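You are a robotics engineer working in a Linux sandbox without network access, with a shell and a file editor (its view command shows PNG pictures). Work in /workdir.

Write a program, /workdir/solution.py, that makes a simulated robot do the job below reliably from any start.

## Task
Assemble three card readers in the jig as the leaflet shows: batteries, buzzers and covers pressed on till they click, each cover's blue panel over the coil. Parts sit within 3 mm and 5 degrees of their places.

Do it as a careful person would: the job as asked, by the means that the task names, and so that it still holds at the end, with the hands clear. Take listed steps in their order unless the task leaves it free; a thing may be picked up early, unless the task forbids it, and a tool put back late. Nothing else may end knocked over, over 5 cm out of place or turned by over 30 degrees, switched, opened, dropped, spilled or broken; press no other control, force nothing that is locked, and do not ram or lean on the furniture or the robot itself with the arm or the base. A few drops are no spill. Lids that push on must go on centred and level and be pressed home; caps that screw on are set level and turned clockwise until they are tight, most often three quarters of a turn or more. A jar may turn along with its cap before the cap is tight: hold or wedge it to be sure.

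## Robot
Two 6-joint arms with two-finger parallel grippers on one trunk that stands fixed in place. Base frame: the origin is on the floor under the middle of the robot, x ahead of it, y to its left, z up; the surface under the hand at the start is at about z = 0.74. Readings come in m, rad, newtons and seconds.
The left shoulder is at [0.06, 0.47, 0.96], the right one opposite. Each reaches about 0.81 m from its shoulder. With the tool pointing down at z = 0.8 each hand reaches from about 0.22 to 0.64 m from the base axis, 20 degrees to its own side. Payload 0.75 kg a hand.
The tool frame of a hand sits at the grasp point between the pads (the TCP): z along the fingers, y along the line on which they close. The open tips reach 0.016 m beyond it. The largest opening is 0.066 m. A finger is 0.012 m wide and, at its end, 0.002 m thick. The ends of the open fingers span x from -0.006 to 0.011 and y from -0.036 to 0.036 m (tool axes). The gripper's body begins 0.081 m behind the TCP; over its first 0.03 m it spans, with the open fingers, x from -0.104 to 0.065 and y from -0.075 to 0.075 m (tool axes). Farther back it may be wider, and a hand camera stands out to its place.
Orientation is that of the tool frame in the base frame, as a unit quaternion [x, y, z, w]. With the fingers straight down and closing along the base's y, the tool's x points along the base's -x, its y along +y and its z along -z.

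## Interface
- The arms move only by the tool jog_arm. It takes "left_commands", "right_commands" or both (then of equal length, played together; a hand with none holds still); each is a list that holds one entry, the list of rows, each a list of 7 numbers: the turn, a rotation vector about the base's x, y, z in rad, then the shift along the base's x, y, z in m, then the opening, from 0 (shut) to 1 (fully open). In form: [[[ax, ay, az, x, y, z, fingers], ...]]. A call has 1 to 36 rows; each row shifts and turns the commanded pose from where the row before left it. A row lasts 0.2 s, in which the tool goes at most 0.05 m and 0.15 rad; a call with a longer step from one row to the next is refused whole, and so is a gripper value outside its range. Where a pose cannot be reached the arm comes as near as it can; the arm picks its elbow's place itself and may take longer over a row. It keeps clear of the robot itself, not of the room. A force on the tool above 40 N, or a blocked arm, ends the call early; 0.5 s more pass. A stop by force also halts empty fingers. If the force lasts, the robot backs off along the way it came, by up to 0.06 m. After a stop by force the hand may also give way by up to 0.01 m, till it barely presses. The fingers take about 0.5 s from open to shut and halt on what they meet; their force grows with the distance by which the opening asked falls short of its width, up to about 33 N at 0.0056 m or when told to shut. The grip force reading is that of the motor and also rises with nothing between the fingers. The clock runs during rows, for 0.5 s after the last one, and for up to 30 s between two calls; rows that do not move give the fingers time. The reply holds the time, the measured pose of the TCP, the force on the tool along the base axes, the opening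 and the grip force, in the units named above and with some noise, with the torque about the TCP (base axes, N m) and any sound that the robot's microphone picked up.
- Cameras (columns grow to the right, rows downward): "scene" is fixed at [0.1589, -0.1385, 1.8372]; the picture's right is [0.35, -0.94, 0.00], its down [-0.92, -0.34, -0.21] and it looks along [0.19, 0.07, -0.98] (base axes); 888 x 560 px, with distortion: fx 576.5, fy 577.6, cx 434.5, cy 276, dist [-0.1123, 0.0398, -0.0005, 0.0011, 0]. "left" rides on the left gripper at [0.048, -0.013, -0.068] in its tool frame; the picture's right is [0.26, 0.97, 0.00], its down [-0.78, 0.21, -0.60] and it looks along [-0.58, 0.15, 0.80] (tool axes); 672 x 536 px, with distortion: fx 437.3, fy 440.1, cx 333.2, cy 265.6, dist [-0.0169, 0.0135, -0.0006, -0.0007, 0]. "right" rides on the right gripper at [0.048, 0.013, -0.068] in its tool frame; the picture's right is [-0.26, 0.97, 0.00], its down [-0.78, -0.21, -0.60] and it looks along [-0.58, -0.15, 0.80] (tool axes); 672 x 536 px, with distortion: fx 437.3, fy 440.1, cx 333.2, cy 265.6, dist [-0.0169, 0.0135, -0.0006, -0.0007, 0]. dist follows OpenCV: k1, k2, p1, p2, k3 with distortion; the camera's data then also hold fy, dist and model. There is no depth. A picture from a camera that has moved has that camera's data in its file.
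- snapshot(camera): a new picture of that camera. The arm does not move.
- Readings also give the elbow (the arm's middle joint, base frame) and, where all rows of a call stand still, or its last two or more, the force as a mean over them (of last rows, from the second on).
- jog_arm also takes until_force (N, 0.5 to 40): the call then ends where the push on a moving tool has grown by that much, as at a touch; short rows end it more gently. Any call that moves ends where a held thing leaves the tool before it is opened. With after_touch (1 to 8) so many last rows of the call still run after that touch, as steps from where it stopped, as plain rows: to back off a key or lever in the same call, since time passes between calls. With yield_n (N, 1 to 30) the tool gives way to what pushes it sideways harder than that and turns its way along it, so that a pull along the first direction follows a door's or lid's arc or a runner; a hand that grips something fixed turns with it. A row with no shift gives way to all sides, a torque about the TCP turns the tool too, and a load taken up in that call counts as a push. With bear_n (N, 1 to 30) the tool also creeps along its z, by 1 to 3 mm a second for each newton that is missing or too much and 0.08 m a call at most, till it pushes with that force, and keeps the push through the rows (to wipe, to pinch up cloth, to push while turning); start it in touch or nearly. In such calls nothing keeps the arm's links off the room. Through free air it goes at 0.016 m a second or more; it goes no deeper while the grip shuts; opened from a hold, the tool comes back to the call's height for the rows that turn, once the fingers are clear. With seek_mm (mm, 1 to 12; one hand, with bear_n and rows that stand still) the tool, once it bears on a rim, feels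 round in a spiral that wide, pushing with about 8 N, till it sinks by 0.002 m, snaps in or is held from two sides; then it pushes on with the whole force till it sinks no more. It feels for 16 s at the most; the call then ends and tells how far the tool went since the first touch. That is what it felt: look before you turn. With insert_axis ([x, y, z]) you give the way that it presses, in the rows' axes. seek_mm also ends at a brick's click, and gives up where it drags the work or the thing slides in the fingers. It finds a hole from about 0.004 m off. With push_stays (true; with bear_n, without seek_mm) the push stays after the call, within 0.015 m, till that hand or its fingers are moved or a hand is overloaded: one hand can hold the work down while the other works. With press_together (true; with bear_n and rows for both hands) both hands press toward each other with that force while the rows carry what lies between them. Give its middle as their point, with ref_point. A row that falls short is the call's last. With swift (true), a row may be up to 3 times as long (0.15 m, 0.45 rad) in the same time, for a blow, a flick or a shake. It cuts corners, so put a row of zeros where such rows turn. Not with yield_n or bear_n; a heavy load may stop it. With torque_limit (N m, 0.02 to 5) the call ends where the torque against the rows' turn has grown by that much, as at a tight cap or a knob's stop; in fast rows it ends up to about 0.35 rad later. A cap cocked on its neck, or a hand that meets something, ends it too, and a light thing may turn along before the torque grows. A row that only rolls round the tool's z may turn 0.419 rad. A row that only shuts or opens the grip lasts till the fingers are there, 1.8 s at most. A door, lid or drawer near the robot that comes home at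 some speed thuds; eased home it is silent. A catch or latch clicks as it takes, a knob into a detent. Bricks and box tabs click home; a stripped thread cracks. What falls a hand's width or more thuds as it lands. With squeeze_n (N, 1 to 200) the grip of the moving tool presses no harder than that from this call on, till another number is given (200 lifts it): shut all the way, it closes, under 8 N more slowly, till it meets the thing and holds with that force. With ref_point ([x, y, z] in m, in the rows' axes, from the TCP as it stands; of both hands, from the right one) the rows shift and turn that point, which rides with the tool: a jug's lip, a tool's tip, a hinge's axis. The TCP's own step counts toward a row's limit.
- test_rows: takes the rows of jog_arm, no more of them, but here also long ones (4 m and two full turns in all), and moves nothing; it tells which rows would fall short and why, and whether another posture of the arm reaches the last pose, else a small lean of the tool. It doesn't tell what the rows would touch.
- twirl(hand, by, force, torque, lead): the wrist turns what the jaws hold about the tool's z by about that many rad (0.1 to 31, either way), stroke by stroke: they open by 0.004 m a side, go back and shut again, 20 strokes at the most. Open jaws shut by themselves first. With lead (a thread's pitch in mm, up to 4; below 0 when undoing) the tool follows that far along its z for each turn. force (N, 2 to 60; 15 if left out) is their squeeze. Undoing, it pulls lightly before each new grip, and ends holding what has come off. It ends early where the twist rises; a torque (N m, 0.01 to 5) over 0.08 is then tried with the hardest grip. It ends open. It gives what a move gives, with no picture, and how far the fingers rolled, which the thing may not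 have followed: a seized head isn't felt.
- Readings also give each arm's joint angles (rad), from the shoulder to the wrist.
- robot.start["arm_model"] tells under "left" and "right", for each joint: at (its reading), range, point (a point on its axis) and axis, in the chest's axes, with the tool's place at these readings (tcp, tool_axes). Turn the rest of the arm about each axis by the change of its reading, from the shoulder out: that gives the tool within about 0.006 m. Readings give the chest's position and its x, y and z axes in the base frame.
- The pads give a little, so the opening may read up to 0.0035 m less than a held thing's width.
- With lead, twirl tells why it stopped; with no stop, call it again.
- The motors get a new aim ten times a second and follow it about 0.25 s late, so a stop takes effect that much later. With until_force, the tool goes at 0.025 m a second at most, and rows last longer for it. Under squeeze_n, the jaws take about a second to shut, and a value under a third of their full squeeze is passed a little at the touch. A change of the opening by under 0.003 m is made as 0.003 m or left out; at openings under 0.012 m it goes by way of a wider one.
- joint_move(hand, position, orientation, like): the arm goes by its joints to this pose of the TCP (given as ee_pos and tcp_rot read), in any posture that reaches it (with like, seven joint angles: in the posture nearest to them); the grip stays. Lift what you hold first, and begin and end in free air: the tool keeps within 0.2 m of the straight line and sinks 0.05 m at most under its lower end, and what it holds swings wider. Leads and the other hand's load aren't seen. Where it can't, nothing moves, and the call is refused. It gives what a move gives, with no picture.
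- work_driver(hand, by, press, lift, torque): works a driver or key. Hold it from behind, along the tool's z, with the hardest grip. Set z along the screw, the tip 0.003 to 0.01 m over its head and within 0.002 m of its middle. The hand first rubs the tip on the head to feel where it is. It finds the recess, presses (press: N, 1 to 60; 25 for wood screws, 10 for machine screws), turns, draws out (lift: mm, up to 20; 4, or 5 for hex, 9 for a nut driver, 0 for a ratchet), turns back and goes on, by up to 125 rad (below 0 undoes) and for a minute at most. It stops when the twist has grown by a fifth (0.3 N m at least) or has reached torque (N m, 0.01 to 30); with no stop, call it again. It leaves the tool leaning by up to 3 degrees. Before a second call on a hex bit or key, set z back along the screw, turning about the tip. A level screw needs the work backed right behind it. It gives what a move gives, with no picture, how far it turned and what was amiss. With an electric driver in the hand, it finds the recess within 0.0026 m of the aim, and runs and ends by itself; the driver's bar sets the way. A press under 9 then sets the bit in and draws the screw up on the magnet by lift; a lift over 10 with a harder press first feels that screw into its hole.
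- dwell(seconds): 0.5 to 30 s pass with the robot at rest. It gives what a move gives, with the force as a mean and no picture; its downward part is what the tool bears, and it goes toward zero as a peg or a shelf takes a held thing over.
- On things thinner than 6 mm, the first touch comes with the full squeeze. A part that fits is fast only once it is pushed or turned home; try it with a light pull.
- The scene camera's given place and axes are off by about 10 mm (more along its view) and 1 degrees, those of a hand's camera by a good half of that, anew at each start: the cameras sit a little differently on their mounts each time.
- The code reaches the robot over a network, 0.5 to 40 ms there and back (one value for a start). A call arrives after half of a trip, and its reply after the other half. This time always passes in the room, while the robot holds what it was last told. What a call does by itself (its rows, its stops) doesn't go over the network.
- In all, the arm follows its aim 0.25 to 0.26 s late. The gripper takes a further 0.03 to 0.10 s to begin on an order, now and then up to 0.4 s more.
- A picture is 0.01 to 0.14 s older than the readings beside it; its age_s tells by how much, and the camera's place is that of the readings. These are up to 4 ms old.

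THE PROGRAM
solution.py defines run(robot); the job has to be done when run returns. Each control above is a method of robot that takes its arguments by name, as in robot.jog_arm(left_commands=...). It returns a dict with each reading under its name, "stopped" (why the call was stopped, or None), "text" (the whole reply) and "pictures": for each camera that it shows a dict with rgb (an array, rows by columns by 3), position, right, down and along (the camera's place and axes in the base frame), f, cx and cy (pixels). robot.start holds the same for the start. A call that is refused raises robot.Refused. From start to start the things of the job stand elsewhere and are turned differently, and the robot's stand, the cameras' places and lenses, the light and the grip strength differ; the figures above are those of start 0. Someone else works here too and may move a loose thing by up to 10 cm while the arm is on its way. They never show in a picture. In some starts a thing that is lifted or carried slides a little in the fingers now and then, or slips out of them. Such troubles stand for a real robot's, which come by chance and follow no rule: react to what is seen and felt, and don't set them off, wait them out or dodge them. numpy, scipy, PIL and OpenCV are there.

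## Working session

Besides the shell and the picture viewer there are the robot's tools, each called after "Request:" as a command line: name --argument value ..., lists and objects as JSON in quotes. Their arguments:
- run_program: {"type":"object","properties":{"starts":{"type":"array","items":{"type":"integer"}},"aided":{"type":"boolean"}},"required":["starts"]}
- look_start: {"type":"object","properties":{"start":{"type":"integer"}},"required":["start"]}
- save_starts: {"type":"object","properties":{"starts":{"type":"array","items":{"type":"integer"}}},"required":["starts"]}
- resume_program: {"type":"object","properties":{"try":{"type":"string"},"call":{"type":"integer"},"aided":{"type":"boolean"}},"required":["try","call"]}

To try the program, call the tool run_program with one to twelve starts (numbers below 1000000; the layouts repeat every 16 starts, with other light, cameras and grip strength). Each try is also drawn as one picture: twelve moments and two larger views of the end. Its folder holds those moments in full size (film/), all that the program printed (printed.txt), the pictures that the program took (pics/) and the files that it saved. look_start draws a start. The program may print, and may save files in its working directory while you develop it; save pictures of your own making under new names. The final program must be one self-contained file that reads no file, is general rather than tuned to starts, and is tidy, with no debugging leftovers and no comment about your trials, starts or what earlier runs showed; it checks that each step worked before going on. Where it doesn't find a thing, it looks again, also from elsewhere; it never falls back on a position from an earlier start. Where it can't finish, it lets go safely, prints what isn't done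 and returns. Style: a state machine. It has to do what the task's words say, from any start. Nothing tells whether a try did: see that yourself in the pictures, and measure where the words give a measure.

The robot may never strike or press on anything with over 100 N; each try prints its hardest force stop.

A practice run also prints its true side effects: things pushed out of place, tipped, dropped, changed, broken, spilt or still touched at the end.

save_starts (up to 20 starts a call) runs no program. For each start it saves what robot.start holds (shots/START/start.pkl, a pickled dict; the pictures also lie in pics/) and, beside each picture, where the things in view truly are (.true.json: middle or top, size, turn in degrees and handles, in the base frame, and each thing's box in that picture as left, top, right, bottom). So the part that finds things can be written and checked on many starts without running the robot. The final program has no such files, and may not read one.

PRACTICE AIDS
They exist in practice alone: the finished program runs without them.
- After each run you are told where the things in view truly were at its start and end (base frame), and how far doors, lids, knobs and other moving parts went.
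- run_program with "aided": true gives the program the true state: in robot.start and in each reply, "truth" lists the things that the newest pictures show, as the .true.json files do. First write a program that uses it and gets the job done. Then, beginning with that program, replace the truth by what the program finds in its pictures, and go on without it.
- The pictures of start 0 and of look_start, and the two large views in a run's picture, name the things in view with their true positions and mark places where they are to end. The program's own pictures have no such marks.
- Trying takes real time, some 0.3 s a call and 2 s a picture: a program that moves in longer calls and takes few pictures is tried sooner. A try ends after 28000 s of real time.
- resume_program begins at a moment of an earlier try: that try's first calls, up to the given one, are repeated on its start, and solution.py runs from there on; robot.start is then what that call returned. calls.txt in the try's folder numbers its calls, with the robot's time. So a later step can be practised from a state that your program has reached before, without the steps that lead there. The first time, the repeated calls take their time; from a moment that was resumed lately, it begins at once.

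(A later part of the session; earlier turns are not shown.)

```bash
cd /workdir && cat src/d_view.py src/e_kin.py src/f_find.py
```

```text
# ------------------------------------------------------------------ vision

CONTRAST = np.array([[0.33, 0.34, 0.33], [0.9, 0.0, -0.9], [-0.6, 1.2, -0.6]], np.float32)


class View:
    """A picture with its lens. `pose` is the camera's frame (right, down, along) in the base frame."""

    def __init__(self, picture):
        self.rgb = np.ascontiguousarray(picture['rgb'])
        self.size = np.array(self.rgb.shape[1::-1])
        self.focal = np.array([picture['f'], picture.get('fy', picture['f'])])
        self.centre = np.array([picture['cx'], picture['cy']])
        self.dist = np.array(picture.get('dist', np.zeros(5)), float)
        axes = np.array([picture['right'], picture['down'], picture['along']]).T
        self.given = frame(picture['position'], Rotation.from_matrix(axes).as_matrix())
        self.pose = self.given
        smooth = cv2.GaussianBlur(self.rgb.astype(np.float32), (0, 0), 0.7)
        self.tones = smooth @ CONTRAST.T * np.float32(130 / max(np.percentile(smooth[::4, ::4].mean(2), 70), 40))

    def pixels(self, points):
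        """Pixels of points given in the camera's frame."""
        flat = np.clip(points[..., :2] / np.maximum(points[..., 2:], 1e-4), -1.3, 1.3)
        x, y = flat[..., 0], flat[..., 1]
        k1, k2, p1, p2, k3 = self.dist
        r2 = x * x + y * y
        gain = 1 + r2 * (k1 + r2 * (k2 + r2 * k3))
        bent = np.stack([x * gain + 2 * p1 * x * y + p2 * (r2 + 2 * x * x),
                         y * gain + p1 * (r2 + 2 * y * y) + 2 * p2 * x * y], -1)
        return bent * self.focal + self.centre

    def rays(self, pixels):
        """Rays of unit depth through pixels, in the camera's frame."""
        lens = np.array([[self.focal[0], 0, self.centre[0]], [0, self.focal[1], self.centre[1]], [0, 0, 1]])
        flat = cv2.undistortPoints(np.array(pixels, float).reshape(-1, 1, 2), lens, self.dist)[:, 0]
        return np.c_[flat, np.ones(len(flat))]

    def inside(self, pixels, border=0):
        return ((pixels >= border) & (pixels <= self.size - 1 - border)).all(-1)

    def on_plane(self, pixels, z):
        rays = self.rays(pixels) @ self.pose[:3, :3].T
        return self.pose[:3, 3] + rays * ((z - self.pose[2, 3]) / np.minimum(rays[:, 2], -1e-3))[:, None]


def first_hits(scene, rays):
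    """Casts camera rays into a scene: a list of (shape, its pose in the camera's frame)."""
    depth, paint = np.full(len(rays), np.inf), np.zeros(len(rays), int)
    normal, owner = np.zeros((len(rays), 3)), np.full(len(rays), -1)
    for number, (shape, pose) in enumerate(scene):
        d, p, n = shape.cast(inv(pose)[:3, 3], rays @ pose[:3, :3])
        closer = d < depth
        depth[closer], paint[closer], owner[closer] = d[closer], p[closer], number
        normal[closer] = n[closer] @ pose[:3, :3].T
    return depth, paint, normal, owner


class Outline:
    """Points on the visible edges of one shape of a scene, with the change of tone expected across each."""

    def __init__(self, view, scene, number, pitch=6.0, margin=5.0):
        shape, pose = scene[number]
        eye = inv(pose)[:3, 3]
        distance = max(norm(np.clip(eye, shape.low, shape.high) - eye), 0.05)
        edge, fraction = shape.outline(eye, pitch * distance / view.focal[0])
        points, tangents = shape.along(edge, fraction)
        seen = carry(pose, points)
        keep = (seen[:, 2] > 0.015) & view.inside(view.pixels(seen), 4)
        edge, fraction, points, tangents, seen = (a[keep] for a in (edge, fraction, points, tangents, seen))
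        across = np.c_[self.normals(view, pose, points, tangents) / view.focal, np.zeros(len(points))]
        rays = seen / seen[:, 2:]
        hits = first_hits(scene, np.vstack([rays - 0.6 * across, rays + 0.6 * across]))
        depth, paint, normal, owner = (a.reshape(2, len(points), *a.shape[1:]) for a in hits)
        up = view.pose[2, :3]
        normal[owner < 0] = up
        tone = PAINT_RGB[paint] * (0.74 + 0.26 * (normal @ up))[..., None]
        with np.errstate(invalid='ignore'):
            drop = np.nan_to_num(depth - depth.min(0), posinf=1.0)
        tone *= np.where(drop > 0.002, 0.88, 1.0)[..., None]
        change = (tone[1] - tone[0]) @ CONTRAST.T
        slack = 0.0006 + 0.006 * seen[:, 2]
        keep = (depth.min(0) > seen[:, 2] - 2 * slack) & (norm(change) > 8)
        keep &= ((owner == number) & (np.abs(depth - seen[:, 2]) < 2 * slack)).any(0)
        others = [item for k, item in enumerate(scene) if k != number]
        if others and margin:
            for offset in ((1, 0), (-1, 0), (0, 1), (0, -1)):
                near = first_hits(others, rays[keep] + np.r_[margin * np.array(offset) / view.focal, 0])[0]
                keep[keep] = near > seen[keep, 2] - 0.004
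        self.edge, self.fraction = edge[keep], fraction[keep]
        self.points, self.tangents, self.change = points[keep], tangents[keep], change[keep]
        self.open_air = (owner < 0).any(0)[keep]

    @staticmethod
    def normals(view, pose, points, tangents):
        way = unit(view.pixels(carry(pose, points + 1e-4 * tangents)) - view.pixels(carry(pose, points)))
        return np.c_[way[:, 1], -way[:, 0]]

    def responses(self, view, pose, reach):
        """How well the picture shows each edge at whole pixel offsets across it."""
        pixels = view.pixels(carry(pose, self.points))
        normals = self.normals(view, pose, self.points, self.tangents)
        offsets = np.arange(-reach - 2, reach + 3)
        grid = pixels[:, None] + offsets[:, None] * normals[:, None]
        sideways = np.c_[-normals[:, 1], normals[:, 0]][:, None]
        profile = sum(cv2.remap(view.tones, (grid + k * sideways).astype(np.float32), None, cv2.INTER_LINEAR,
                                borderMode=cv2.BORDER_REPLICATE) for k in (-1.5, 0, 1.5)) / 3
        slope = (profile[:, 2:] - profile[:, :-2]) / 2
        agreement = (slope * unit(self.change)[:, None]).sum(-1)
        response = np.maximum(agreement, 0) * np.sqrt(np.maximum(agreement, 0) / (norm(slope) + 1e-6))
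        return pixels, normals, response

    def match(self, view, pose, reach):
        """The nearest fitting edge of the picture for each point: pixels, normals and weights."""
        if len(self.points) == 0:
            return np.zeros((0, 2)), np.zeros((0, 2)), np.zeros(0)
        pixels, normals, response = self.responses(view, pose, reach)
        before, here, after = response[:, :-2], response[:, 1:-1], response[:, 2:]
        offsets = np.arange(-reach, reach + 1)
        expected = np.clip(0.22 * norm(self.change), 4, 25)[:, None]
        merit = np.minimum(here / expected, 1 + 0.15 * here / expected) * ((here >= before) & (here > after))
        best = (merit * np.exp(-0.5 * (offsets / (0.8 * reach)) ** 2)).argmax(1)
        rows = np.arange(len(best))
        a, b, c = before[rows, best], here[rows, best], after[rows, best]
        offset = offsets[best] + np.clip(0.5 * (a - c) / np.minimum(a - 2 * b + c, -1e-6), -0.5, 0.5)
        weight = np.clip((b - 1.5) / 8, 0, 1) * np.clip(merit[rows, best] * 2 - 0.3, 0, 1)
        return pixels + offset[:, None] * normals, normals, weight


def edge_terms(view, pose, points, found, normals):
    """Distances in pixels from projected points to their edges, and their rates for a step in the shape's frame."""
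    seen = carry(pose, points)
    miss = ((view.pixels(seen) - found) * normals).sum(1)
    pull = normals * view.focal / seen[:, 2:]
    pull = np.c_[pull, -(pull * seen[:, :2]).sum(1) / seen[:, 2]] @ pose[:3, :3]
    return miss, np.c_[pull, np.cross(points, pull)]



# -------------------------------------------------------------- kinematics

UPPER_ARM = np.array([0.0596, 0.0, 0.3])
FOREARM, HAND_LENGTH = 0.3, 0.1997
UPPER_LENGTH, UPPER_BEND = norm(UPPER_ARM), np.arctan2(UPPER_ARM[0], UPPER_ARM[2])
JOINT_SLOTS = [0, 1, 3, 4, 5, 6]
JOINT_SIGNS = {'left': np.array([-1, 1, 1, -1, 1, -1]), 'right': np.ones(6)}
JOINT_LOW = np.array([-3.0, -1.75, 0.44, -2.9, 0.3, -2.98])
JOINT_HIGH = np.array([3.0, 1.17, 3.0, 2.9, 2.13, 2.98])


class Kinematics:
    """One arm: waist, shoulder, elbow and a spherical wrist."""

    def __init__(self, shoulder):
        self.shoulder = np.array(shoulder, float)

    def links(self, joints):
        """The tool's pose, and a point on and the direction of each joint's axis."""
        waist = rot_z(joints[0])
        upper, fore = waist @ rot_y(joints[1]), waist @ rot_y(joints[1] + joints[2])
        hand = fore @ rot_z(joints[3]) @ rot_y(joints[4])
        elbow = self.shoulder + upper @ UPPER_ARM
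        wrist = elbow + FOREARM * fore[:, 2]
        tool = frame(wrist + HAND_LENGTH * hand[:, 2], hand @ rot_z(joints[5]))
        points = np.array([self.shoulder, self.shoulder, elbow, wrist, wrist, wrist])
        return tool, points, np.array([UP, waist[:, 1], waist[:, 1], fore[:, 2], hand[:, 1], hand[:, 2]])

    def tool(self, joints):
        return self.links(joints)[0]

    def jacobian(self, joints, point=None):
        """Velocity of a point that rides with the tool, and the tool's spin, per joint; base axes."""
        tool, points, axes = self.links(joints)
        return np.vstack([np.cross(axes, (tool[:3, 3] if point is None else point) - points).T, axes.T])

    def solve(self, poses):
        """The joints for one pose of the tool or many, elbow up; out of reach, the elbow is straight."""
        reach = poses[..., :3, 3] - HAND_LENGTH * poses[..., :3, 2] - self.shoulder
        waist = np.arctan2(reach[..., 1], reach[..., 0])
        cosine = (norm(reach) ** 2 - UPPER_LENGTH ** 2 - FOREARM ** 2) / (2 * UPPER_LENGTH * FOREARM)
        bend = np.arccos(np.clip(cosine, -1, 1))
        lean = np.arctan2(norm(reach[..., :2]), reach[..., 2])
        lean = lean - np.arctan2(FOREARM * np.sin(bend), UPPER_LENGTH + FOREARM * np.cos(bend))
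        around, down = waist[..., None], (lean + bend)[..., None]
        outward = np.cos(around) * poses[..., 0, :3] + np.sin(around) * poses[..., 1, :3]
        y = np.cos(around) * poses[..., 1, :3] - np.sin(around) * poses[..., 0, :3]
        x = np.cos(down) * outward - np.sin(down) * poses[..., 2, :3]
        z = np.sin(down) * outward + np.cos(down) * poses[..., 2, :3]
        return np.stack([waist, lean - UPPER_BEND, bend + UPPER_BEND, np.arctan2(y[..., 2], x[..., 2]),
                         np.arccos(np.clip(z[..., 2], -1, 1)), np.arctan2(z[..., 1], -z[..., 0])], -1)


def hand_down(yaw=0.0, pitch=0.0, roll=0.0):
    """Fingers down and the camera toward -x; leaned so that they point toward +x by `pitch`, then rolled and turned."""
    return rot_z(yaw) @ rot_x(roll) @ rot_y(np.pi - pitch)


# Lightness, redness and blueness as log ratios to the bench's colour: means, then spreads.
COLOURS = {
    'table': ((-0.08, 0.0, 0.0), (0.25, 0.05, 0.06)),
    'grey': ((-0.12, -0.14, 0.19), (0.28, 0.04, 0.05)),
    'white': ((0.36, -0.12, 0.14), (0.14, 0.04, 0.05)),
    'navy': ((-0.5, -0.36, 0.6), (0.25, 0.08, 0.10)),
    'blue': ((-0.2, -0.5, 0.53), (0.25, 0.08, 0.09)),
    'sky': ((0.15, -0.52, 0.39), (0.22, 0.09, 0.07)),
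    'yellow': ((0.1, 0.02, -0.7), (0.35, 0.08, 0.3)),
    'green': ((0.1, -0.19, -0.14), (0.3, 0.06, 0.11)),
    'black': ((-1.0, -0.1, 0.17), (0.3, 0.07, 0.12)),
}
LOOKS_LIKE = {'grey': ['grey'], 'shade': ['grey'], 'white': ['white', 'grey'], 'gold': ['yellow', 'table'],
              'navy': ['navy', 'blue'], 'blue': ['blue', 'navy'], 'sky': ['sky'], 'yellow': ['yellow'],
              'green': ['green'], 'pale': ['green'], 'black': ['black']}
KEY_PAINT = {'jig': 'blue', 'chassis': 'grey', 'board': 'green', 'battery': 'sky', 'buzzer': 'black', 'cover': 'white'}
CELL = {'jig': 4 * MM, 'chassis': 2 * MM, 'board': 1.5 * MM, 'battery': MM, 'buzzer': MM, 'cover': 2 * MM}


def colour_features(rgb):
    logs = np.log(cv2.GaussianBlur(rgb.astype(np.float32), (0, 0), 1.1) + 6)
    return np.dstack([logs[..., 1], logs[..., 0] - logs[..., 1], logs[..., 2] - logs[..., 1]])


def bench_colour(features, known=None):
    light, red, blue = features[::3, ::3].reshape(-1, 3).T
    wood = (red - blue > 0.17) & (red - blue < 0.7) & (red > 0.03) & (blue < -0.03) & (light > 4.2)
    if wood.mean() < (0.002 if known is None else 0.12):
        return np.array([4.9, 0.14, -0.17]) if known is None else known
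    return np.array([np.percentile(light[wood], 60), np.median(red[wood]), np.median(blue[wood])])


def colour_chances(features, bench):
    """For each colour class a map of how likely each pixel belongs to it."""
    relative = features - bench.astype(np.float32)
    odds = {}
    for name, (mean, spread) in COLOURS.items():
        square = cv2.transform(((relative - np.float32(mean)) / np.float32(spread)) ** 2, np.ones((1, 3), np.float32))
        odds[name] = (1 + square / 8) ** -5.5 / np.float32(np.prod(spread))
    total = sum(odds.values()) + np.float32(0.3)
    return {name: value / total for name, value in odds.items()}


def fill_shape(image, shape, pose, to_pixels, values=None):
    """Paints the solids of a shape into an image, from the lowest up."""
    points = carry(pose, np.vstack(shape.corners))
    bounds = np.cumsum([0] + [len(c) for c in shape.corners])
    pixels = np.round(np.clip(to_pixels(points), -3000, 3000) * 8).astype(np.int32)
    for k in np.argsort(np.maximum.reduceat(points[:, 2], bounds[:-1]), kind='stable'):
        hull = cv2.convexHull(pixels[bounds[k]:bounds[k + 1]])
        cv2.fillConvexPoly(image, hull, 1 if values is None else int(values[k]), 8, 3)
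    return image


class Plan:
    """A picture's colour classes, laid out on a level plane."""

    def __init__(self, view, low, high, z, cell):
        self.view, self.low, self.z, self.cell = view, np.array(low), z, cell
        xs, ys = (np.arange(a, b, cell) for a, b in zip(low, high))
        points = carry(inv(view.pose), np.dstack([*np.meshgrid(xs, ys), np.full((len(ys), len(xs)), z)]))
        self.grid = view.pixels(points).astype(np.float32)
        self.shown = (self.lay(view.clear, 0) > 0.9) & (points[..., 2] > 0.02)
        self.maps = {}

    def lay(self, image, outside):
        return cv2.remap(image, self.grid, None, cv2.INTER_LINEAR, borderValue=outside)

    def chance(self, classes):
        """+1 where the picture shows one of these classes, -1 where it shows another, 0 where it is hidden."""
        key = tuple(classes)
        if key not in self.maps:
            chance = sum(self.view.chances[name] * weight for name, weight in zip(classes, (1, 0.7)))
            self.maps[key] = (2 * self.lay(chance, 0) - 1) * self.shown
        return self.maps[key]

    def stencil(self, shape, pose, grounds):
        """The parts of a shape's picture on this plane, centred on its origin: (classes, mask) pairs."""
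        eye, edge = self.view.pose[:3, 3], max(2, round(0.005 / self.cell))

        def to_cells(points):
            flat = eye + (points - eye) * ((self.z - eye[2]) / np.minimum(points[:, 2:] - eye[2], -0.01))
            return (flat[:, :2] - pose[:2, 3]) / self.cell

        half = int(min(np.abs(to_cells(carry(pose, np.vstack(shape.corners)))).max(), 70)) + edge + 2
        image = np.zeros((2 * half + 1,) * 2, np.uint8)
        fill_shape(image, shape, pose, lambda points: to_cells(points) + half, shape.paints + 1)
        body = (image > 0).astype(np.uint8)
        ring = cv2.dilate(body, np.ones((2 * edge + 1,) * 2, np.uint8)) > body
        groups = {}
        for name, classes in LOOKS_LIKE.items():
            groups[tuple(classes)] = groups.get(tuple(classes), False) | (image == PAINT_INDEX[name] + 1)
        return [(classes, mask) for classes, mask in groups.items() if mask.any()] + [(grounds, ring)], half

    def scores(self, shape, pose, grounds, box):
        """How well the shape, turned as in `pose`, fits with its origin on each cell of a box of the plane."""
        parts, half = self.stencil(shape, pose, grounds)
        total, weights = 0, 0
        for classes, mask in parts:
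            padded = np.pad(self.chance(classes), half)[box[1]:box[3] + 2 * half, box[0]:box[2] + 2 * half]
            weight = mask.sum() ** 0.6
            total = total + weight / mask.sum() * cv2.matchTemplate(padded, mask.astype(np.float32), cv2.TM_CCORR)
            weights += weight
        return total / weights


def candidates(view, kind, low, high, rest, yaws, grounds=('table',), least=0.25):
    """Poses in an area, best first, at which the picture's colours fit a part that lies as `rest` says."""
    shape, cell = SHAPES[kind], CELL[kind]
    top = carry(rest, np.vstack(shape.corners))[:, 2]
    size = np.sort(shape.high - shape.low)
    plan = Plan(view, np.array(low) - size[2] / 2, np.array(high) + size[2] / 2, (top.min() + 2 * top.max()) / 3, cell)
    width = int(0.7 * size[1] / cell) | 1
    dense = cv2.blur(np.maximum(plan.chance(LOOKS_LIKE[KEY_PAINT[kind]]), 0), (width, width))
    count, _, boxes, centres = cv2.connectedComponentsWithStats((dense > 0.25).astype(np.uint8))
    found = []
    for (x, y, w, h, _), centre in zip(boxes[1:], centres[1:]):
        box = [max(x - width, 0), max(y - width, 0), min(x + w + width, dense.shape[1]),
               min(y + h + width, dense.shape[0])]
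        turned = [frame(np.r_[plan.low + centre * cell, 0], rot_z(yaw)) @ rest for yaw in yaws]
        scores = np.array([plan.scores(shape, pose, grounds, box) for pose in turned])
        for _ in range(3):
            k, row, column = np.unravel_index(scores.argmax(), scores.shape)
            if scores[k, row, column] < least:
                break
            place = plan.low + (np.array([column, row]) + box[:2]) * cell
            if np.all((place > low) & (place < high)):
                found.append((scores[k, row, column], frame(np.r_[place, rest[2, 3]], turned[k][:3, :3])))
            scores[:, max(row - width, 0):row + width + 1, max(column - width, 0):column + width + 1] = -1
    return sorted(found, key=lambda item: -item[0])
```

```bash
cd /workdir && cat src/g_fit.py src/h_arm.py
```

```text
EDGE_NOISE = 1.2
SHAPE_ERROR = spread_of(0.15, 0.15)
RANDOM = np.random.default_rng(0)


class Fit:
    """A shape's pose in the camera's frame, fitted to a picture's edges under a prior about `expected`."""

    def __init__(self, view, shape, others, start, expected, prior, reaches, open_air=False):
        pose, outline, stiffness = start, None, np.linalg.inv(prior)
        for number, reach in enumerate(reaches):
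            if number % 2 == 0:
                outline = Outline(view, [(shape, pose)] + others, 0)
            found, normals, weight = outline.match(view, pose, reach)
            counted = outline.open_air if open_air else np.ones(len(weight), bool)
            for _ in range(4):
                miss, rates = edge_terms(view, pose, outline.points, found, normals)
                trust = counted * weight / (1 + (miss / (0.3 * reach)) ** 2) ** 1.5 / EDGE_NOISE ** 2
                self.information, away = rates.T @ (rates * trust[:, None]), six_of(inv(expected) @ pose)
                self.pull = self.information @ away - rates.T @ (trust * miss)
                pose = pose @ step(np.linalg.solve(self.information + stiffness, self.pull) - away)
        self.pose, self.count = pose, counted.sum()
        self.surprise = away @ stiffness @ away
        self.quality = (counted & (np.abs(miss) < 1.2) & (weight > 0.1)).sum() / max(self.count, 1)
        self.merit = self.quality * min(1, self.count / 25) - 0.003 * self.surprise


def likely_starts(view, outline, pose, prior, rates, spread):
    """Searches the prior by sampling for poses at which the outline meets many edges."""
    reach = int(min(3.5 * spread + 4, 110))
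    response = outline.responses(view, pose, reach)[2]
    response = np.minimum(response / np.clip(0.22 * norm(outline.change), 4, 25)[:, None], 1).astype(np.float32)
    root, rows = np.linalg.cholesky(prior), np.arange(len(rates))
    samples, moves = 1.3 * RANDOM.normal(size=(2500, 6)), rates @ root
    for scale in (0.4, 0.2, 0.1, 0.05):
        width = max(1, min(round(0.6 * scale * spread), 8))
        soft = cv2.blur(cv2.dilate(response, np.ones((1, 2 * width + 1), np.uint8)), (2 * width + 1, 1))
        columns = np.clip(np.round(samples @ moves.T).astype(int) + reach + 1, 0, 2 * reach + 2)
        scores = soft[rows, columns].mean(1) - 0.003 * (samples ** 2).sum(1)
        elite = samples[np.argsort(-scores)[:40]]
        samples = np.vstack([elite, np.repeat(elite, 25, 0) + scale * RANDOM.normal(size=(1000, 6))])
    distinct = []
    for sample in elite:
        if all(np.abs(moves @ (sample - other)).mean() > 3 for other in distinct):
            distinct.append(sample)
    return [pose @ step(root @ sample) for sample in distinct[:2]]


def fit_shape(view, shape, others, expected, prior):
    """The best fit of a shape near its expected pose, or None if too little of it shows."""
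    outline = Outline(view, [(shape, expected)] + others, 0, pitch=9 if shape.radius > 0.03 else 5)
    if len(outline.points) < 8:
        return None
    pixels, normals, _ = outline.responses(view, expected, 0)
    rates = edge_terms(view, expected, outline.points, pixels, normals)[1]
    spread = np.sqrt(np.percentile(((rates @ prior) * rates).sum(1), 80))
    fits = [Fit(view, shape, others, expected, expected, prior, (np.clip(round(2 * spread), 4, 9), 4, 3))]
    if spread > 2 or fits[0].quality < 0.55:
        reaches = (10, 6, 4, 3, 3) if spread > 8 else (5, 4, 3)
        fits += [Fit(view, shape, others, start, expected, prior, reaches)
                 for start in likely_starts(view, outline, expected, prior, rates, max(spread, 2))]
    return max(fits, key=lambda fit: fit.merit)


def colour_check(view, shape, others, pose):
    """The share of a shape that should show in a picture, and how well the colours there agree with it."""
    corners = carry(pose, np.vstack(shape.corners))
    flat = np.clip(corners[:, :2] / np.maximum(corners[:, 2:], 0.02), -1.3, 1.3)
    grid = np.meshgrid(*np.linspace(flat.min(0), flat.max(0), 24).T)
    rays = np.c_[grid[0].ravel(), grid[1].ravel(), np.ones(24 * 24)]
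    depth, paint = first_hits([(shape, pose)], rays)[:2]
    pixels = view.pixels(rays)
    shown = (depth < first_hits(others, rays)[0]) & view.inside(pixels, 2)
    if shown.sum() < 4:
        return 0.0, 0.0
    columns, rows = np.round(pixels[shown]).astype(int).T
    agreement = np.zeros(len(rows))
    for name, classes in LOOKS_LIKE.items():
        agreement += (paint[shown] == PAINT_INDEX[name]) * sum(view.chances[c][rows, columns] for c in classes)
    return shown.sum() / np.isfinite(depth).sum(), agreement.mean()


def fit_fingers(view, shape, given):
    """The tool's pose in the camera's frame, from the dark outline of the open fingers."""
    light = cv2.GaussianBlur(view.rgb.max(2).astype(np.float32), (0, 0), 1.5)
    dark = np.clip((0.5 * np.percentile(light, 70) - light) / 15, -1, 1)[:400:4, ::4]

    def cover(pose):
        mask = fill_shape(np.zeros(dark.shape, np.uint8), shape, pose, lambda points: view.pixels(points) / 4)
        return dark[mask > 0].sum()

    pose = given
    for stride, counts in ((5 * MM, (3, 3, 6)), (2 * MM, (2, 2, 3))):
        shifts = np.stack(np.meshgrid(*(np.arange(-n, n + 1) for n in counts)), -1).reshape(-1, 3) * stride
        pose = max((shifted(pose, shift) for shift in shifts), key=cover)
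    pose = Fit(view, shape, [], pose, pose, np.diag(spread_of(8, 0.05) ** 2), (20, 12, 8, 6), open_air=True).pose
    return Fit(view, shape, [], pose, given, np.diag(spread_of(10, 0.5) ** 2), (6, 4, 3, 3), open_air=True)


# ------------------------------------------------------------------ belief

class Belief:
    """A Kalman filter over the joints' offsets, the cameras' mounts and the poses of all things."""

    def __init__(self):
        self.members, self.covariance = [], np.zeros((0, 0))

    def slot(self, member):
        return 6 * self.members.index(member) + np.arange(6)

    def reset(self, member, spread):
        if member not in self.members:
            self.members.append(member)
            self.covariance = np.pad(self.covariance, (0, 6))
        slot = self.slot(member)
        self.covariance[slot] = self.covariance[:, slot] = 0
        self.loosen(member, spread)

    def loosen(self, member, spread):
        slot = self.slot(member)
        self.covariance[np.ix_(slot, slot)] += np.diag(spread ** 2) if spread.ndim == 1 else spread

    def forget(self, member):
        slot = self.slot(member)
        self.covariance = np.delete(np.delete(self.covariance, slot, 0), slot, 1)
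        self.members.remove(member)

    def matrix(self, rates):
        matrix = np.zeros((6, len(self.covariance)))
        for member, block in rates:
            matrix[:, self.slot(member)] += block
        return matrix

    def doubt(self, rates):
        matrix = self.matrix(rates)
        return matrix @ self.covariance @ matrix.T

    def fuse(self, rates, information, pull, floor=SHAPE_ERROR):
        """Takes in a measurement of a pose that depends on the members by `rates`."""
        soften = np.linalg.inv(np.eye(6) + information * floor ** 2)
        information, pull, matrix = soften @ information, soften @ pull, self.matrix(rates)
        link = self.covariance @ matrix.T
        gain = link @ np.linalg.inv(np.eye(6) + information @ matrix @ link)
        self.covariance -= gain @ information @ link.T
        self.covariance = (self.covariance + self.covariance.T) / 2
        for member, change in zip(self.members, (gain @ pull).reshape(-1, 6)):
            member.value = member.value + change if member.value.ndim == 1 else member.value @ step(change)


class Body:
    """A frame whose pose in its parent's frame the belief keeps up to date."""

    def __init__(self, belief, pose, spread, parent=None):
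        self.belief = belief
        self.put(pose, spread, parent)

    def put(self, pose, spread, parent=None):
        self.parent, self.value = parent, pose if parent is None else inv(parent.pose) @ pose
        self.belief.reset(self, spread)

    @property
    def pose(self):
        return self.value if self.parent is None else self.parent.pose @ self.value

    def links(self, pose):
        """How a frame that rides with this one steps, for a step of each member that carries it."""
        own = [(self, adjoint(inv(pose) @ self.pose))]
        return own if self.parent is None else own + self.parent.links(pose)


class Thing(Body):
    """The jig or a part. Its parent is the arm that holds it or the thing that it sits in, if any."""

    def __init__(self, belief, kind, pose, spread):
        super().__init__(belief, pose, spread)
        self.kind, self.shape, self.failures = kind, SHAPES[kind], 0

    @property
    def middle(self):
        return carry(self.pose, self.shape.middle)

    @property
    def doubt(self):
        slot = self.belief.slot(self)[:2]
        return np.sqrt(self.belief.covariance[slot, slot].max())

    @property
    def loose(self):
        return self.parent is None and self.kind not in ('jig', 'leaflet')


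# -------------------------------------------------------------------- arms

WIDEST = 0.066
STIFFNESS = np.array([43.0, 265.0, 227.0, 10.0, 37.0, 10.0])
OFFSET_SPREAD = np.array([25, 10, 12, 60, 25, 25]) * 1e-3
OFFSET_DRIFT = np.array([0.4, 0.4, 0.6, 0.8, 0.8, 0.8]) * 1e-3
ERROR_WEIGHTS = np.array([1, 1, 1, 0.05, 0.05, 0.1])


class Trouble(Exception):
    """A step did not work out."""


class Arm:
    """One arm with its camera. Its value in the belief is what the true joint angles differ from the readings."""

    def __init__(self, robot, name, belief):
        self.robot, self.name, self.belief = robot, name, belief
        self.side = 1 if name == 'left' else -1
        start = robot.start
        self.kinematics = Kinematics(np.add(start['arm_model'][name]['point'][1], start['chest position']))
        self.value = np.zeros(6)
        belief.reset(self, OFFSET_SPREAD)
        self.read(start)
        self.camera = Body(belief, View(start['pictures'][name]).given, spread_of((5, 5, 10), 0.5), self)
        self.aim, self.grip, self.held, self.clicks, self.still = self.joints.copy(), 1.0, None, 0, 2
        self.sag = np.array([0, 19, 4, 0, 2, 0]) * 1e-3
        self.play = np.array([2.5, 14, 7, 3, 3, 3]) * 1e-3
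        self.bench_colour, self.calibrated, self.parked, self.in_step = None, False, False, False

    def read(self, reply):
        """Takes the joints from a reply, sharpened by its finer reading of the tool's pose."""
        self.width = reply[f'{self.name}_gripper_width']
        joints = np.array(reply[f'{self.name}_joint angles'])[JOINT_SLOTS] * JOINT_SIGNS[self.name]
        told = frame(reply[f'{self.name}_ee_pos'], Rotation.from_quat(reply[f'{self.name}_tcp_rot']).as_matrix())
        weights = np.repeat([6.0, 0.5], 3)
        rates = self.kinematics.jacobian(joints) * weights[:, None]
        error = pose_error(self.kinematics.tool(joints), told) * weights
        self.joints = joints + np.linalg.solve(rates.T @ rates + np.eye(6), rates.T @ error)

    def tool(self, joints):
        return self.kinematics.tool(joints + self.value)

    @property
    def pose(self):
        return self.tool(self.joints)

    def jacobian(self, point):
        return self.kinematics.jacobian(self.joints + self.value, point)

    def links(self, pose):
        rates = self.jacobian(pose[:3, 3])
        return [(self, np.vstack([pose[:3, :3].T @ rates[:3], pose[:3, :3].T @ rates[3:]]))]

    def solve(self, poses):
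        return self.kinematics.solve(poses) - self.value

    def reaches(self, poses, slack=0.0):
        joints = self.solve(poses)
        return ((joints > JOINT_LOW - slack) & (joints < JOINT_HIGH + slack)).all(-1)

    def aim_for(self, joints, change):
        """The aim that brings the joints to rest here, against weight and friction, when they come by this change."""
        lever = 0.62 * np.sin(joints[1] + UPPER_BEND) + 0.38 * np.sin(joints[1] + joints[2])
        load = np.array([1, max(0.35, 1.2 * lever), 1, 1, 1, 1])
        return joints + load * (self.play * np.clip(change / 0.0008, -1, 1) - self.sag)

    def jog(self, rows):
        """Plays rows of turn and shift. False if the robot ended the call early."""
        for first in range(0, len(rows), 36):
            commands = [[[*map(float, row), self.grip] for row in rows[first:first + 36]]]
            reply = self.robot.jog_arm(**{f'{self.name}_commands': commands})
            self.read(reply)
            self.clicks += 'click' in reply['text']
            if reply['stopped'] or 'out of reach' in reply['text']:
                self.in_step = False
                return False
        return True

    def sync(self):
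        """Makes the robot's commanded pose known again, in free air."""
        self.aim = self.aim_for(np.clip(self.joints, JOINT_LOW, JOINT_HIGH), np.zeros(6))
        pose = self.kinematics.tool(self.aim)
        self.read(self.robot.joint_move(hand=self.name, position=pose[:3, 3].tolist(),
                                        orientation=Rotation.from_matrix(pose[:3, :3]).as_quat().tolist()))
        self.in_step, self.still = True, 0

    def send(self, aims, rest=0, stride=0.04):
        """Moves the aim through these joint angles, then waits `rest` rows."""
        rows, before = [], self.joints
        for aim in aims:
            aim = np.clip(aim, JOINT_LOW - [0.04, 0.04, 0.16, 0.04, 0.15, 0.06], JOINT_HIGH + 0.06)
            whole = pose_error(self.kinematics.tool(self.aim), self.kinematics.tool(aim))
            count = int(max(norm(whole[:3]) / stride, norm(whole[3:]) / 0.13, np.abs(aim - self.aim).max() / 0.12)) + 1
            while True:
                poses = [self.kinematics.tool(joints) for joints in np.linspace(self.aim, aim, count + 1)]
                steps = np.array([np.roll(pose_error(a, b), 3) for a, b in zip(poses, poses[1:])])
                if norm(steps[:, :3]).max() < 0.145 and norm(steps[:, 3:]).max() < 0.047:
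                    break
                count += 1 + count // 8
            rows, self.aim = rows + list(steps), aim
        self.still = rest if rows else self.still + rest
        if not self.jog(rows + [np.zeros(6)] * rest):
            raise Trouble(f'the {self.name} arm was stopped on its way')
        self.belief.loosen(self, OFFSET_DRIFT * min(1.0, norm(self.joints - before)) ** 0.5)

    def follow(self, path, rest=1, stride=0.04):
        """Goes through a list of joint angles."""
        changes = np.diff([self.joints, *path], axis=0)
        self.send([self.aim_for(joints, change) for joints, change in zip(path, changes)], rest, stride)

    def line(self, goal, rest=1, stride=0.02):
        """Goes straight to a pose close by."""
        start = self.pose
        error = pose_error(start, goal)
        shares = np.linspace(0, 1, int(norm(error[:3]) / 0.012) + 2)[1:]
        poses = [frame(start[:3, 3] + k * error[:3], spin(k * error[3:]) @ start[:3, :3]) for k in shares]
        self.follow(list(self.solve(np.array(poses))), rest, stride)

    def settle(self, goal, point=(0, 0, 0), tolerance=0.5 * MM, height=MM, tries=5):
        """Brings the tool, and above all a point that rides with it, to a pose close by. Returns the error left."""
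        for attempt in range(tries + 1):
            here = self.pose @ frame(point)
            error = pose_error(here, goal @ frame(point))
            worst = max(norm(error[:2]) / tolerance, abs(error[2]) / height, abs(error[5]) * 0.06 / tolerance,
                        norm(error[3:5]) * 0.035 / tolerance)
            if worst < 1 or attempt == tries or (attempt > 1 and norm(error[:3]) > 5 * MM):
                return error
            rates = self.jacobian(here[:3, 3]) * ERROR_WEIGHTS[:, None]
            change = np.linalg.solve(rates.T @ rates + 0.012 ** 2 * np.eye(6), rates.T @ (error * ERROR_WEIGHTS))
            wanted = self.joints + change
            self.follow([wanted], rest=int(norm(error[:3]) > 3 * MM))
            missed = np.clip(self.joints - wanted, -0.006, 0.006)
            self.sag += 0.5 * missed * (np.abs(change) > 0.0008)

    def lean(self, joints, point, force):
        """The aim at which the arm, held at these joints, pushes with a force at a point."""
        torque = self.kinematics.jacobian(joints + self.value, point)[:3].T @ force
        return self.aim_for(joints, torque * 0.002) + torque / STIFFNESS

    def relax(self):
        self.send([self.aim_for(self.joints, np.zeros(6))])

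    def open(self, width):
        grip = float(np.clip(width / WIDEST, 0, 1))
        if grip != self.grip:
            self.grip = grip
            self.send([], rest=1)
        for _ in range(2):
            if grip > 0 and abs(self.width - grip * WIDEST) > 2.5 * MM:
                self.send([], rest=2)
```

```bash
cd /workdir && cat src/i_world.py src/k_job.py
```

```text
# ------------------------------------------------------------------- world

AREA_LOW, AREA_HIGH = np.array([0.17, -0.76]), np.array([0.78, 0.76])
MAP_CELL = 5 * MM
FOAM_HEIGHT = 11 * MM
SYMMETRY = {'jig': 1, 'chassis': 1, 'board': 1, 'battery': 2, 'buzzer': 24, 'cover': 1}
SEARCH_YAWS = {'jig': np.arange(-110, -69, 4) * DEG, 'battery': np.arange(0, 180, 12) * DEG, 'buzzer': [0.0]}
LYING = spread_of((40, 40, 0.3), (0.2, 0.2, 30))
NUDGED = spread_of((5, 5, 0.1), (0.1, 0.1, 6))
SLIPPED = spread_of((1, 3, 3), (6, 2, 2))
STEADY = spread_of(0.5, 0.5)


class World:
    """What the robot knows: its arms, the things that it has seen, and where the bench is bare."""

    def __init__(self, robot):
        self.robot, self.belief = robot, Belief()
        self.arms = [Arm(robot, name, self.belief) for name in ('left', 'right')]
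        self.things, self.jig, self.leaflet = [], None, None
        self.cells = np.dstack(np.meshgrid(*(np.arange(a, b, MAP_CELL) for a, b in zip(AREA_LOW, AREA_HIGH))))
        self.bare = np.zeros(self.cells.shape[:2], bool)

    def loose(self, kind):
        return [thing for thing in self.things if thing.kind == kind and thing.loose]

    def count(self, kind):
        return sum(thing.kind == kind for thing in self.things)

    def add_jig(self, jig):
        """The leaflet stands somewhere behind the jig."""
        behind = levelled(jig.pose) @ frame([0, 0.165, TABLE_Z - jig.pose[2, 3]])
        self.jig, self.leaflet = jig, Thing(self.belief, 'leaflet', behind, spread_of((35, 14, 0.5), (0.7, 0.2, 3)))
        self.things.append(self.leaflet)

    def forget(self, thing):
        self.things.remove(thing)
        self.belief.forget(thing)

    def overlaps(self, kind, pose):
        """Whether a part at this pose would take up much of the room of a thing that is known."""
        shape = SHAPES[kind]
        for thing in self.things:
            if isinstance(thing.parent, Arm) or thing is self.leaflet:
                continue
            between = inv(thing.pose) @ pose
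            for a, b, way in ((shape, thing.shape, between), (thing.shape, shape, inv(between))):
                points = carry(way, a.middle + (a.high - a.low) * np.c_[rect(-0.3, 0.3, -0.3, 0.3), np.zeros(4)])
                inside = (points > b.low - [0, 0, 0.02]) & (points < b.high + [0, 0, 0.005])
                if inside.all(1).any():
                    return True
        return False

    def look(self, arm):
        if arm.still < 2:
            arm.send([], rest=2 - arm.still)
        return Sight(self, arm, self.robot.snapshot(camera=arm.name)['pictures'][arm.name])


class Sight:
    """One picture of a hand's camera, and what it adds to the belief."""

    def __init__(self, world, arm, picture):
        self.world, self.belief, self.arm, self.view = world, world.belief, arm, View(picture)
        features = colour_features(self.view.rgb)
        arm.bench_colour = bench_colour(features, arm.bench_colour)
        self.view.chances = colour_chances(features, arm.bench_colour)
        self.fingers = fingers_shape(arm.width + (1.5 * MM if arm.held else 0))
        if not arm.calibrated and arm.width > 0.06:
            fit = fit_fingers(self.view, self.fingers, inv(arm.camera.value))
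            if fit.quality > 0.6:
                self.belief.fuse([(arm.camera, -adjoint(arm.camera.value))], fit.information, fit.pull,
                                 spread_of(0.25, 0.25))
                arm.calibrated = True
        self.view.pose = arm.camera.pose
        self.seen = set()

    def in_camera(self, pose):
        return inv(self.arm.camera.pose) @ pose

    def shows(self, thing):
        x, y, z = carry(inv(self.arm.camera.pose), thing.middle)
        reach = 1.3 * thing.shape.radius
        return z + reach > 0.02 and abs(x) < 0.8 * z + reach and abs(y) < 0.63 * z + reach

    def scene(self, thing):
        """The fingers and the things that may hide this one or lie behind it."""
        eye = self.arm.camera.pose[:3, 3]

        def cone(other):
            distance = norm(other.middle - eye)
            return (other.middle - eye) / distance, np.arcsin(min(other.shape.radius / distance, 1))

        way, angle = cone(thing)
        scene = [(self.fingers, inv(self.arm.camera.value))]
        for other in self.world.things:
            other_way, other_angle = cone(other)
            if other is not thing and np.arccos(min(way @ other_way, 1)) < angle + other_angle:
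                scene.append((other.shape, self.in_camera(other.pose)))
        return scene

    def rates(self, thing):
        pose = thing.pose
        return thing.links(pose) + [(member, -block) for member, block in self.arm.camera.links(pose)]

    def fit(self, thing, spread=STEADY):
        """Fits a thing's shape where it is believed to be, allowing for this much more than the belief's doubt."""
        prior = self.belief.doubt(self.rates(thing)) + np.diag(spread ** 2 + STEADY ** 2)
        return fit_shape(self.view, thing.shape, self.scene(thing), self.in_camera(thing.pose), prior)

    def accept(self, thing, fit):
        floor = SHAPE_ERROR * (15 if thing.kind == 'leaflet' else 1)
        self.belief.fuse(self.rates(thing), fit.information, fit.pull, floor)
        self.view.pose = self.arm.camera.pose
        self.seen.add(thing)

    def colours(self, thing, pose=None):
        return colour_check(self.view, thing.shape, self.scene(thing),
                            self.in_camera(thing.pose) if pose is None else pose)

    def measure(self, thing, spread=None):
        """Sharpens the belief with a thing that shows where it should or, within `spread`, where it has got to."""
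        fit = self.fit(thing)
        if spread is not None and fit and (fit.quality < 0.72 or fit.surprise > 9):
            wider = self.fit(thing, spread)
            if wider.merit > max(fit.merit + 0.03, 0.55):
                self.belief.loosen(thing, spread)
                fit = wider
        if fit is None or fit.merit < 0.5 or self.colours(thing, fit.pose)[1] < 0.3:
            return False
        self.accept(thing, fit)
        return True

    def review(self, centre=None, radius=1.0):
        """Measures the things around a place, and forgets the loose ones that are plainly not there."""
        eye = self.arm.camera.pose[:3, 3]
        for thing in sorted(self.world.things, key=lambda t: (t.loose, -t.shape.radius / norm(t.middle - eye))):
            far = centre is not None and norm((thing.middle - centre)[:2]) > radius + min(thing.shape.radius, 0.06)
            if far or thing in self.seen or isinstance(thing.parent, Arm) or not self.shows(thing):
                continue
            if thing.loose:
                self.belief.loosen(thing, 0.04 * NUDGED)
            if self.colours(thing)[0] > 0.2 and not self.measure(thing, NUDGED if thing.loose else None):
                share, agreement = self.colours(thing)
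                if thing.loose and share > 0.6 and (agreement < 0.3 or norm(thing.middle - eye) < 0.2):
                    self.world.forget(thing)
        return self

    def unhidden(self, things):
        """A mask of the picture without the fingers and these things."""
        mask = fill_shape(np.zeros(self.view.rgb.shape[:2], np.uint8), self.fingers, inv(self.arm.camera.value),
                          self.view.pixels)
        for thing in things:
            if self.shows(thing):
                fill_shape(mask, thing.shape, self.in_camera(thing.pose), self.view.pixels)
        return 1 - cv2.dilate(mask, np.ones((7, 7), np.uint8)).astype(np.float32)

    def discover(self, centre=None, radius=0.42):
        """Finds things that are not known yet around a place, and notes where the bench is bare."""
        world = self.world
        centre = self.view.pose[:3, 3] if centre is None else centre
        low, high = np.maximum(centre[:2] - radius, AREA_LOW), np.minimum(centre[:2] + radius, AREA_HIGH)
        self.view.clear = self.unhidden([self.arm.held] if self.arm.held else [])
        for kind in ('jig', 'cover', 'chassis', 'board', 'battery', 'buzzer'):
            if kind == 'jig' and world.jig:
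                continue
            rest = frame([0, 0, TABLE_Z + FOAM_HEIGHT * (kind == 'board')])
            yaws = SEARCH_YAWS.get(kind, np.arange(0, 360, 10) * DEG)
            grounds = ('black', 'table') if kind == 'board' else ('table',)
            for _, pose in candidates(self.view, kind, low, high, rest, yaws, grounds, 0.15 if kind == 'jig' else 0.22):
                if not world.overlaps(kind, pose) and not (kind == 'jig' and world.jig):
                    self.examine(kind, pose)
        plan = Plan(self.view, AREA_LOW, AREA_HIGH, TABLE_Z, MAP_CELL)
        world.bare |= (plan.chance(['table']) > 0) & (norm(world.cells - self.view.pose[:2, 3]) < 0.4)
        return self

    def examine(self, kind, pose):
        """Keeps a guess at a thing if the picture's edges bear it out."""
        distance = norm(pose[:3, 3] - self.view.pose[:3, 3])
        lying = LYING + spread_of((0, 0, {'board': 7, 'jig': 1.5}.get(kind, 0)), 0)
        near = np.minimum(lying, spread_of((2 + 10 * distance,) * 2 + (7,), 6) * (1 + (kind == 'jig')))
        trials = []
        for turn in (0, np.pi) if kind in ('chassis', 'board') else (0,):
            thing = Thing(self.belief, kind, pose @ frame(rotation=rot_z(turn)), lying)
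            own = np.diag(near ** 2) + self.belief.doubt(self.rates(thing)[1:]) * np.outer(*[[0, 0, 1, 1, 1, 0]] * 2)
            fit = fit_shape(self.view, thing.shape, self.scene(thing), self.in_camera(thing.pose), own + np.diag(STEADY ** 2))
            if fit and fit.merit > 0.6:
                share, agreement = self.colours(thing, fit.pose)
                if share > 0.4 and agreement > 0.45:
                    trials.append((fit.merit, thing.value, fit))
            self.belief.forget(thing)
        if trials:
            _, pose, fit = max(trials, key=lambda trial: trial[0])
            thing = Thing(self.belief, kind, pose, lying)
            self.accept(thing, fit)
            self.world.things.append(thing)
            if kind == 'jig':
                self.world.add_jig(thing)
                self.measure(self.world.leaflet)


# ----------------------------------------------------------------- the job

ORDER = ('chassis', 'board', 'battery', 'buzzer', 'cover')
PRESSED = ('battery', 'buzzer', 'cover')
SEAT_PLACES = {'board': (0, 22, 11.9), 'battery': (-12.5, -30.1, 8.9), 'buzzer': (12.5, -32.05, 8.9),
               'cover': (0, 0, 8.9)}
RIMS = {'chassis': 6.3 * MM, 'board': 6.1 * MM, 'battery': 5 * MM, 'buzzer': 5.2 * MM, 'cover': 9.1 * MM}
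LOOKOUTS = ((0.29, 0.1, -12), (0.29, 0.31, -12), (0.29, 0.52, -12), (0.42, 0.5, 0), (0.41, 0.3, 0), (0.38, 0.12, 0))


class Seat:
    """The place of one part: a nest of the jig, or a place in that nest's chassis."""

    def __init__(self, world, kind, nest, chassis=None):
        self.world, self.kind, self.nest, self.chassis = world, kind, nest, chassis
        place = SEAT_PLACES[kind] if chassis else ((nest - 1) * NEST_PITCH, 0, PAD_TOP)
        self.place, self.part, self.done, self.failures = frame(np.array(place) * MM), None, False, 0

    @property
    def base(self):
        return self.chassis.part if self.chassis else self.world.jig

    @property
    def pose(self):
        return self.base.pose @ self.place

    def offset(self, pose):
        """The shift and turn of a part at this pose from where it belongs."""
        between = inv(self.pose) @ pose
        yaw = yaw_of(between)
        turn = yaw - wrap(yaw, 2 * np.pi / SYMMETRY[self.kind])
        return six_of(between @ frame(rotation=rot_z(-turn)))


class Job:
    """The state machine. Each state is a method that returns the next one."""

    def __init__(self, robot):
        self.robot, self.world = robot, World(robot)
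        self.planner = Planner(self.world)
        nests = [Seat(self.world, 'chassis', nest) for nest in range(3)]
        self.seats = nests + [Seat(self.world, kind, nest.nest, nest) for kind in ORDER[1:] for nest in nests]
        self.move, self.troubles = None, 0

    def run(self):
        state = self.survey
        while state:
            try:
                state = state()
            except Trouble as trouble:
                print(f'{state.__name__}: {trouble}')
                self.troubles += 1
                state = self.recover if self.troubles < 6 else None

    # Getting about

    def park(self, arm):
        if not arm.parked:
            self.go(arm, frame([0.28, 0.47 * arm.side, 0.97], hand_down()))
            arm.parked = True

    def go(self, arm, goal):
        if not arm.in_step:
            arm.sync()
        arm.parked = False
        arm.follow(self.planner.route(arm, goal), rest=2)

    def travel(self, arm, goal):
        for other in self.world.arms:
            if other is not arm:
                self.park(other)
        self.go(arm, goal)

    def rise(self, arm, height=HOVER):
        arm.line(shifted(arm.pose, height * UP), rest=2)

    def look_out(self, arm, x, y, pitch, yaw=0.0):
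        arm.grip = 0.0 if arm.calibrated else 1.0
        self.travel(arm, frame([x, y * arm.side, 0.95], hand_down(yaw * arm.side * DEG, pitch * DEG)))
        self.world.look(arm).review().discover()

    # States

    def survey(self):
        world = self.world
        for arm in world.arms:
            Sight(world, arm, self.robot.start['pictures'][arm.name]).review().discover()
        for arm in world.arms[::-1]:
            for number, lookout in enumerate(LOOKOUTS):
                if number < 2 or not world.jig or any(world.count(kind) < 3 for kind in ORDER):
                    self.look_out(arm, *lookout)
        return self.choose

    def choose(self):
        waiting = [seat for seat in self.seats if not seat.done]
        if not waiting:
            return self.finish
        kind = waiting[0].kind
        if not self.world.loose(kind):
            return self.search
        self.move = self.planner.next_move(self.world.loose(kind), [seat for seat in waiting if seat.kind == kind])
        if self.move is None:
            raise Trouble(f'no way to bring a {kind} to its place')
        return self.approach

    def search(self):
        kind = next(seat.kind for seat in self.seats if not seat.done)
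        for arm in self.world.arms:
            for lookout in LOOKOUTS:
                self.look_out(arm, *lookout)
                if self.world.loose(kind):
                    return self.choose
        raise Trouble(f'no {kind} in sight')

    def approach(self):
        arm, part, grasp = self.move.arm, self.move.part, self.move.grasp
        arm.grip = min(1.0, (grasp.width + 12 * MM) / WIDEST)
        self.travel(arm, shifted(self.move.tool, HOVER * UP))
        expected = part.middle
        sight = self.world.look(arm).review(expected, 0.1).discover(expected, 0.13)
        if part not in sight.seen:
            part.failures += 1
            return self.choose
        opening = self.planner.opening(self.move.tool, grasp.width, [part])
        if opening is None or not arm.reaches(self.move.tool, 0.05):
            return self.choose
        arm.open(opening)
        return self.grip

    def grip(self):
        arm, part, grasp = self.move.arm, self.move.part, self.move.grasp
        tips = carry(grasp.pose, finger_points(grasp.width))[:, 2].min()
        above = shifted(self.move.tool, (part.shape.high[2] - tips + 3 * MM) * UP)
        arm.line(above)
        arm.settle(above, TIP, 1.5 * MM, 2 * MM)
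        if not self.world.look(arm).measure(part, NUDGED):
            self.rise(arm)
            part.failures += 1
            return self.choose
        goal = shifted(self.move.tool, max(0, TABLE_Z - part.pose[2, 3] - tips) * UP)
        arm.settle(shifted(goal, (above[2, 3] - goal[2, 3]) * UP), TIP, MM, 2 * MM)
        arm.line(goal)
        error = arm.settle(goal, TIP, MM, 0.5 * MM, 3)
        if abs(error[2]) > 2 * MM:
            raise Trouble(f'the fingers do not get down beside the {part.kind}')
        arm.relax()
        arm.open(0)
        if not -4.5 * MM < arm.width - grasp.width < 2 * MM:
            raise Trouble(f'the fingers did not close on the {part.kind}')
        hold = inv(arm.pose) @ part.pose
        hold = frame(hold[:3, 3] * [1, 0, 1], inv(self.move.turn @ grasp.held)[:3, :3])
        part.put(arm.pose @ hold, spread_of((1.5, 1.5, 1.5), (3, 3, 2)), arm)
        arm.held = part
        self.rise(arm)
        self.check_hold(self.world.look(arm))
        return self.align if self.move.seat else self.set_down

    def check_hold(self, sight):
        arm = sight.arm
        if arm.width < self.move.grasp.width - 6 * MM:
            raise Trouble(f'the {arm.held.kind} left the fingers')
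        self.world.belief.loosen(arm.held, 0.1 * SLIPPED)
        return sight.measure(arm.held, spread_of(3, 5))

    def placing(self, pose):
        """The tool's pose that puts the held part at this pose."""
        arm, part = self.move.arm, self.move.part
        tools = pose @ self.planner.turns[part.kind] @ inv(part.value)
        return tools[np.argmin(norm(arm.solve(tools) - arm.joints))]

    def set_down(self):
        arm, part, width = self.move.arm, self.move.part, self.move.grasp.width
        spot = self.move.spot
        goal = self.planner.best_tool(arm, part.kind, spot, inv(part.value), lambda t: self.planner.opening(t, width, [part]))
        if goal is None:
            goal = self.placing(spot)
        self.travel(arm, shifted(goal, HOVER * UP))
        sight = self.world.look(arm)
        self.check_hold(sight)
        sight.review(spot[:3, 3], 0.1).discover(spot[:3, 3], 0.13)
        goal = self.placing(spot)
        arm.line(shifted(goal, 3 * MM * UP))
        arm.settle(shifted(goal, 3 * MM * UP), part.value[:3, 3], 1.5 * MM, MM)
        arm.line(shifted(goal, -2 * MM * UP), stride=0.004)
        arm.relax()
        pose = levelled(part.pose)
        pose[2, 3] = TABLE_Z
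        arm.open(width + 8 * MM)
        arm.held = None
        part.put(pose, spread_of((3, 3, 0.3), (0.2, 0.2, 4)))
        self.rise(arm)
        self.world.look(arm).review(pose[:3, 3], 0.1)
        return self.choose

    def align(self):
        arm, part, seat, width = self.move.arm, self.move.part, self.move.seat, self.move.grasp.width
        goal = self.planner.best_tool(arm, part.kind, seat.pose, inv(part.value),
                                      lambda tool: self.planner.fits_seat(tool, width, 0))
        if goal is None:
            print('no best tool')
            goal = self.placing(seat.pose)
        self.travel(arm, shifted(goal, HOVER * UP))
        for height in (RIMS[part.kind] + 4 * MM, RIMS[part.kind] + 2 * MM):
            sight = self.world.look(arm)
            self.check_hold(sight)
            sight.review(seat.pose[:3, 3], 0.08)
            goal = shifted(self.placing(seat.pose), height * UP)
            if norm(pose_error(arm.pose, goal)[:3]) > 8 * MM:
                arm.line(goal)
            arm.settle(goal, part.value[:3, 3])
        return self.insert

    def insert(self):
        arm, part, seat = self.move.arm, self.move.part, self.move.seat
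        goal = self.placing(seat.pose)
        arm.line(shifted(goal, -1.5 * MM * UP), stride=0.003)
        print('  lowered', np.round(seat.offset(part.pose) * [1e3, 1e3, 1e3, 57, 57, 57], 1))
        joints, clicks = arm.joints, arm.clicks
        for force in (4, 8, 13, 19, 26) if part.kind in PRESSED else (4,):
            arm.send([arm.lean(joints, part.pose[:3, 3], -force * UP)], rest=1, stride=0.006)
            print('  pressed', force, np.round(seat.offset(part.pose) * [1e3, 1e3, 1e3, 57, 57, 57], 1), arm.clicks)
            if arm.clicks > clicks:
                break
        arm.relax()
        return self.release

    def release(self):
        arm, part, seat = self.move.arm, self.move.part, self.move.seat
        arm.open(self.move.grasp.width + 4 * MM)
        arm.held, seat.part, seat.done = None, part, True
        offset = seat.offset(part.pose)
        pose = seat.pose @ inv(step(offset)) @ inv(seat.pose) @ part.pose
        part.put(pose, spread_of((0.5, 0.5, 2), (1.5, 1.5, 1)), seat.base)
        self.rise(arm)
        sight = self.world.look(arm)
        seen = sight.measure(self.world.jig), sight.measure(seat.base), sight.measure(part, spread_of(3, 5))
        sight.review(seat.pose[:3, 3], 0.08)
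        print('  seated', seen, np.round(seat.offset(part.pose) * [1e3, 1e3, 1e3, 57, 57, 57], 1))
        return self.choose

    def recover(self):
        arm = self.move.arm
        if arm.held:
            self.world.forget(arm.held)
            arm.held = None
        arm.grip = min(1.0, (self.move.grasp.width + 8 * MM) / WIDEST)
        arm.jog([np.zeros(6)] + [[0, 0, 0, 0, 0, 0.015]] * 3)
        arm.sync()
        self.world.look(arm).review().discover()
        return self.choose

    def finish(self):
        for arm in self.world.arms:
            self.park(arm)


def run(robot):
    Job(robot).run()
```

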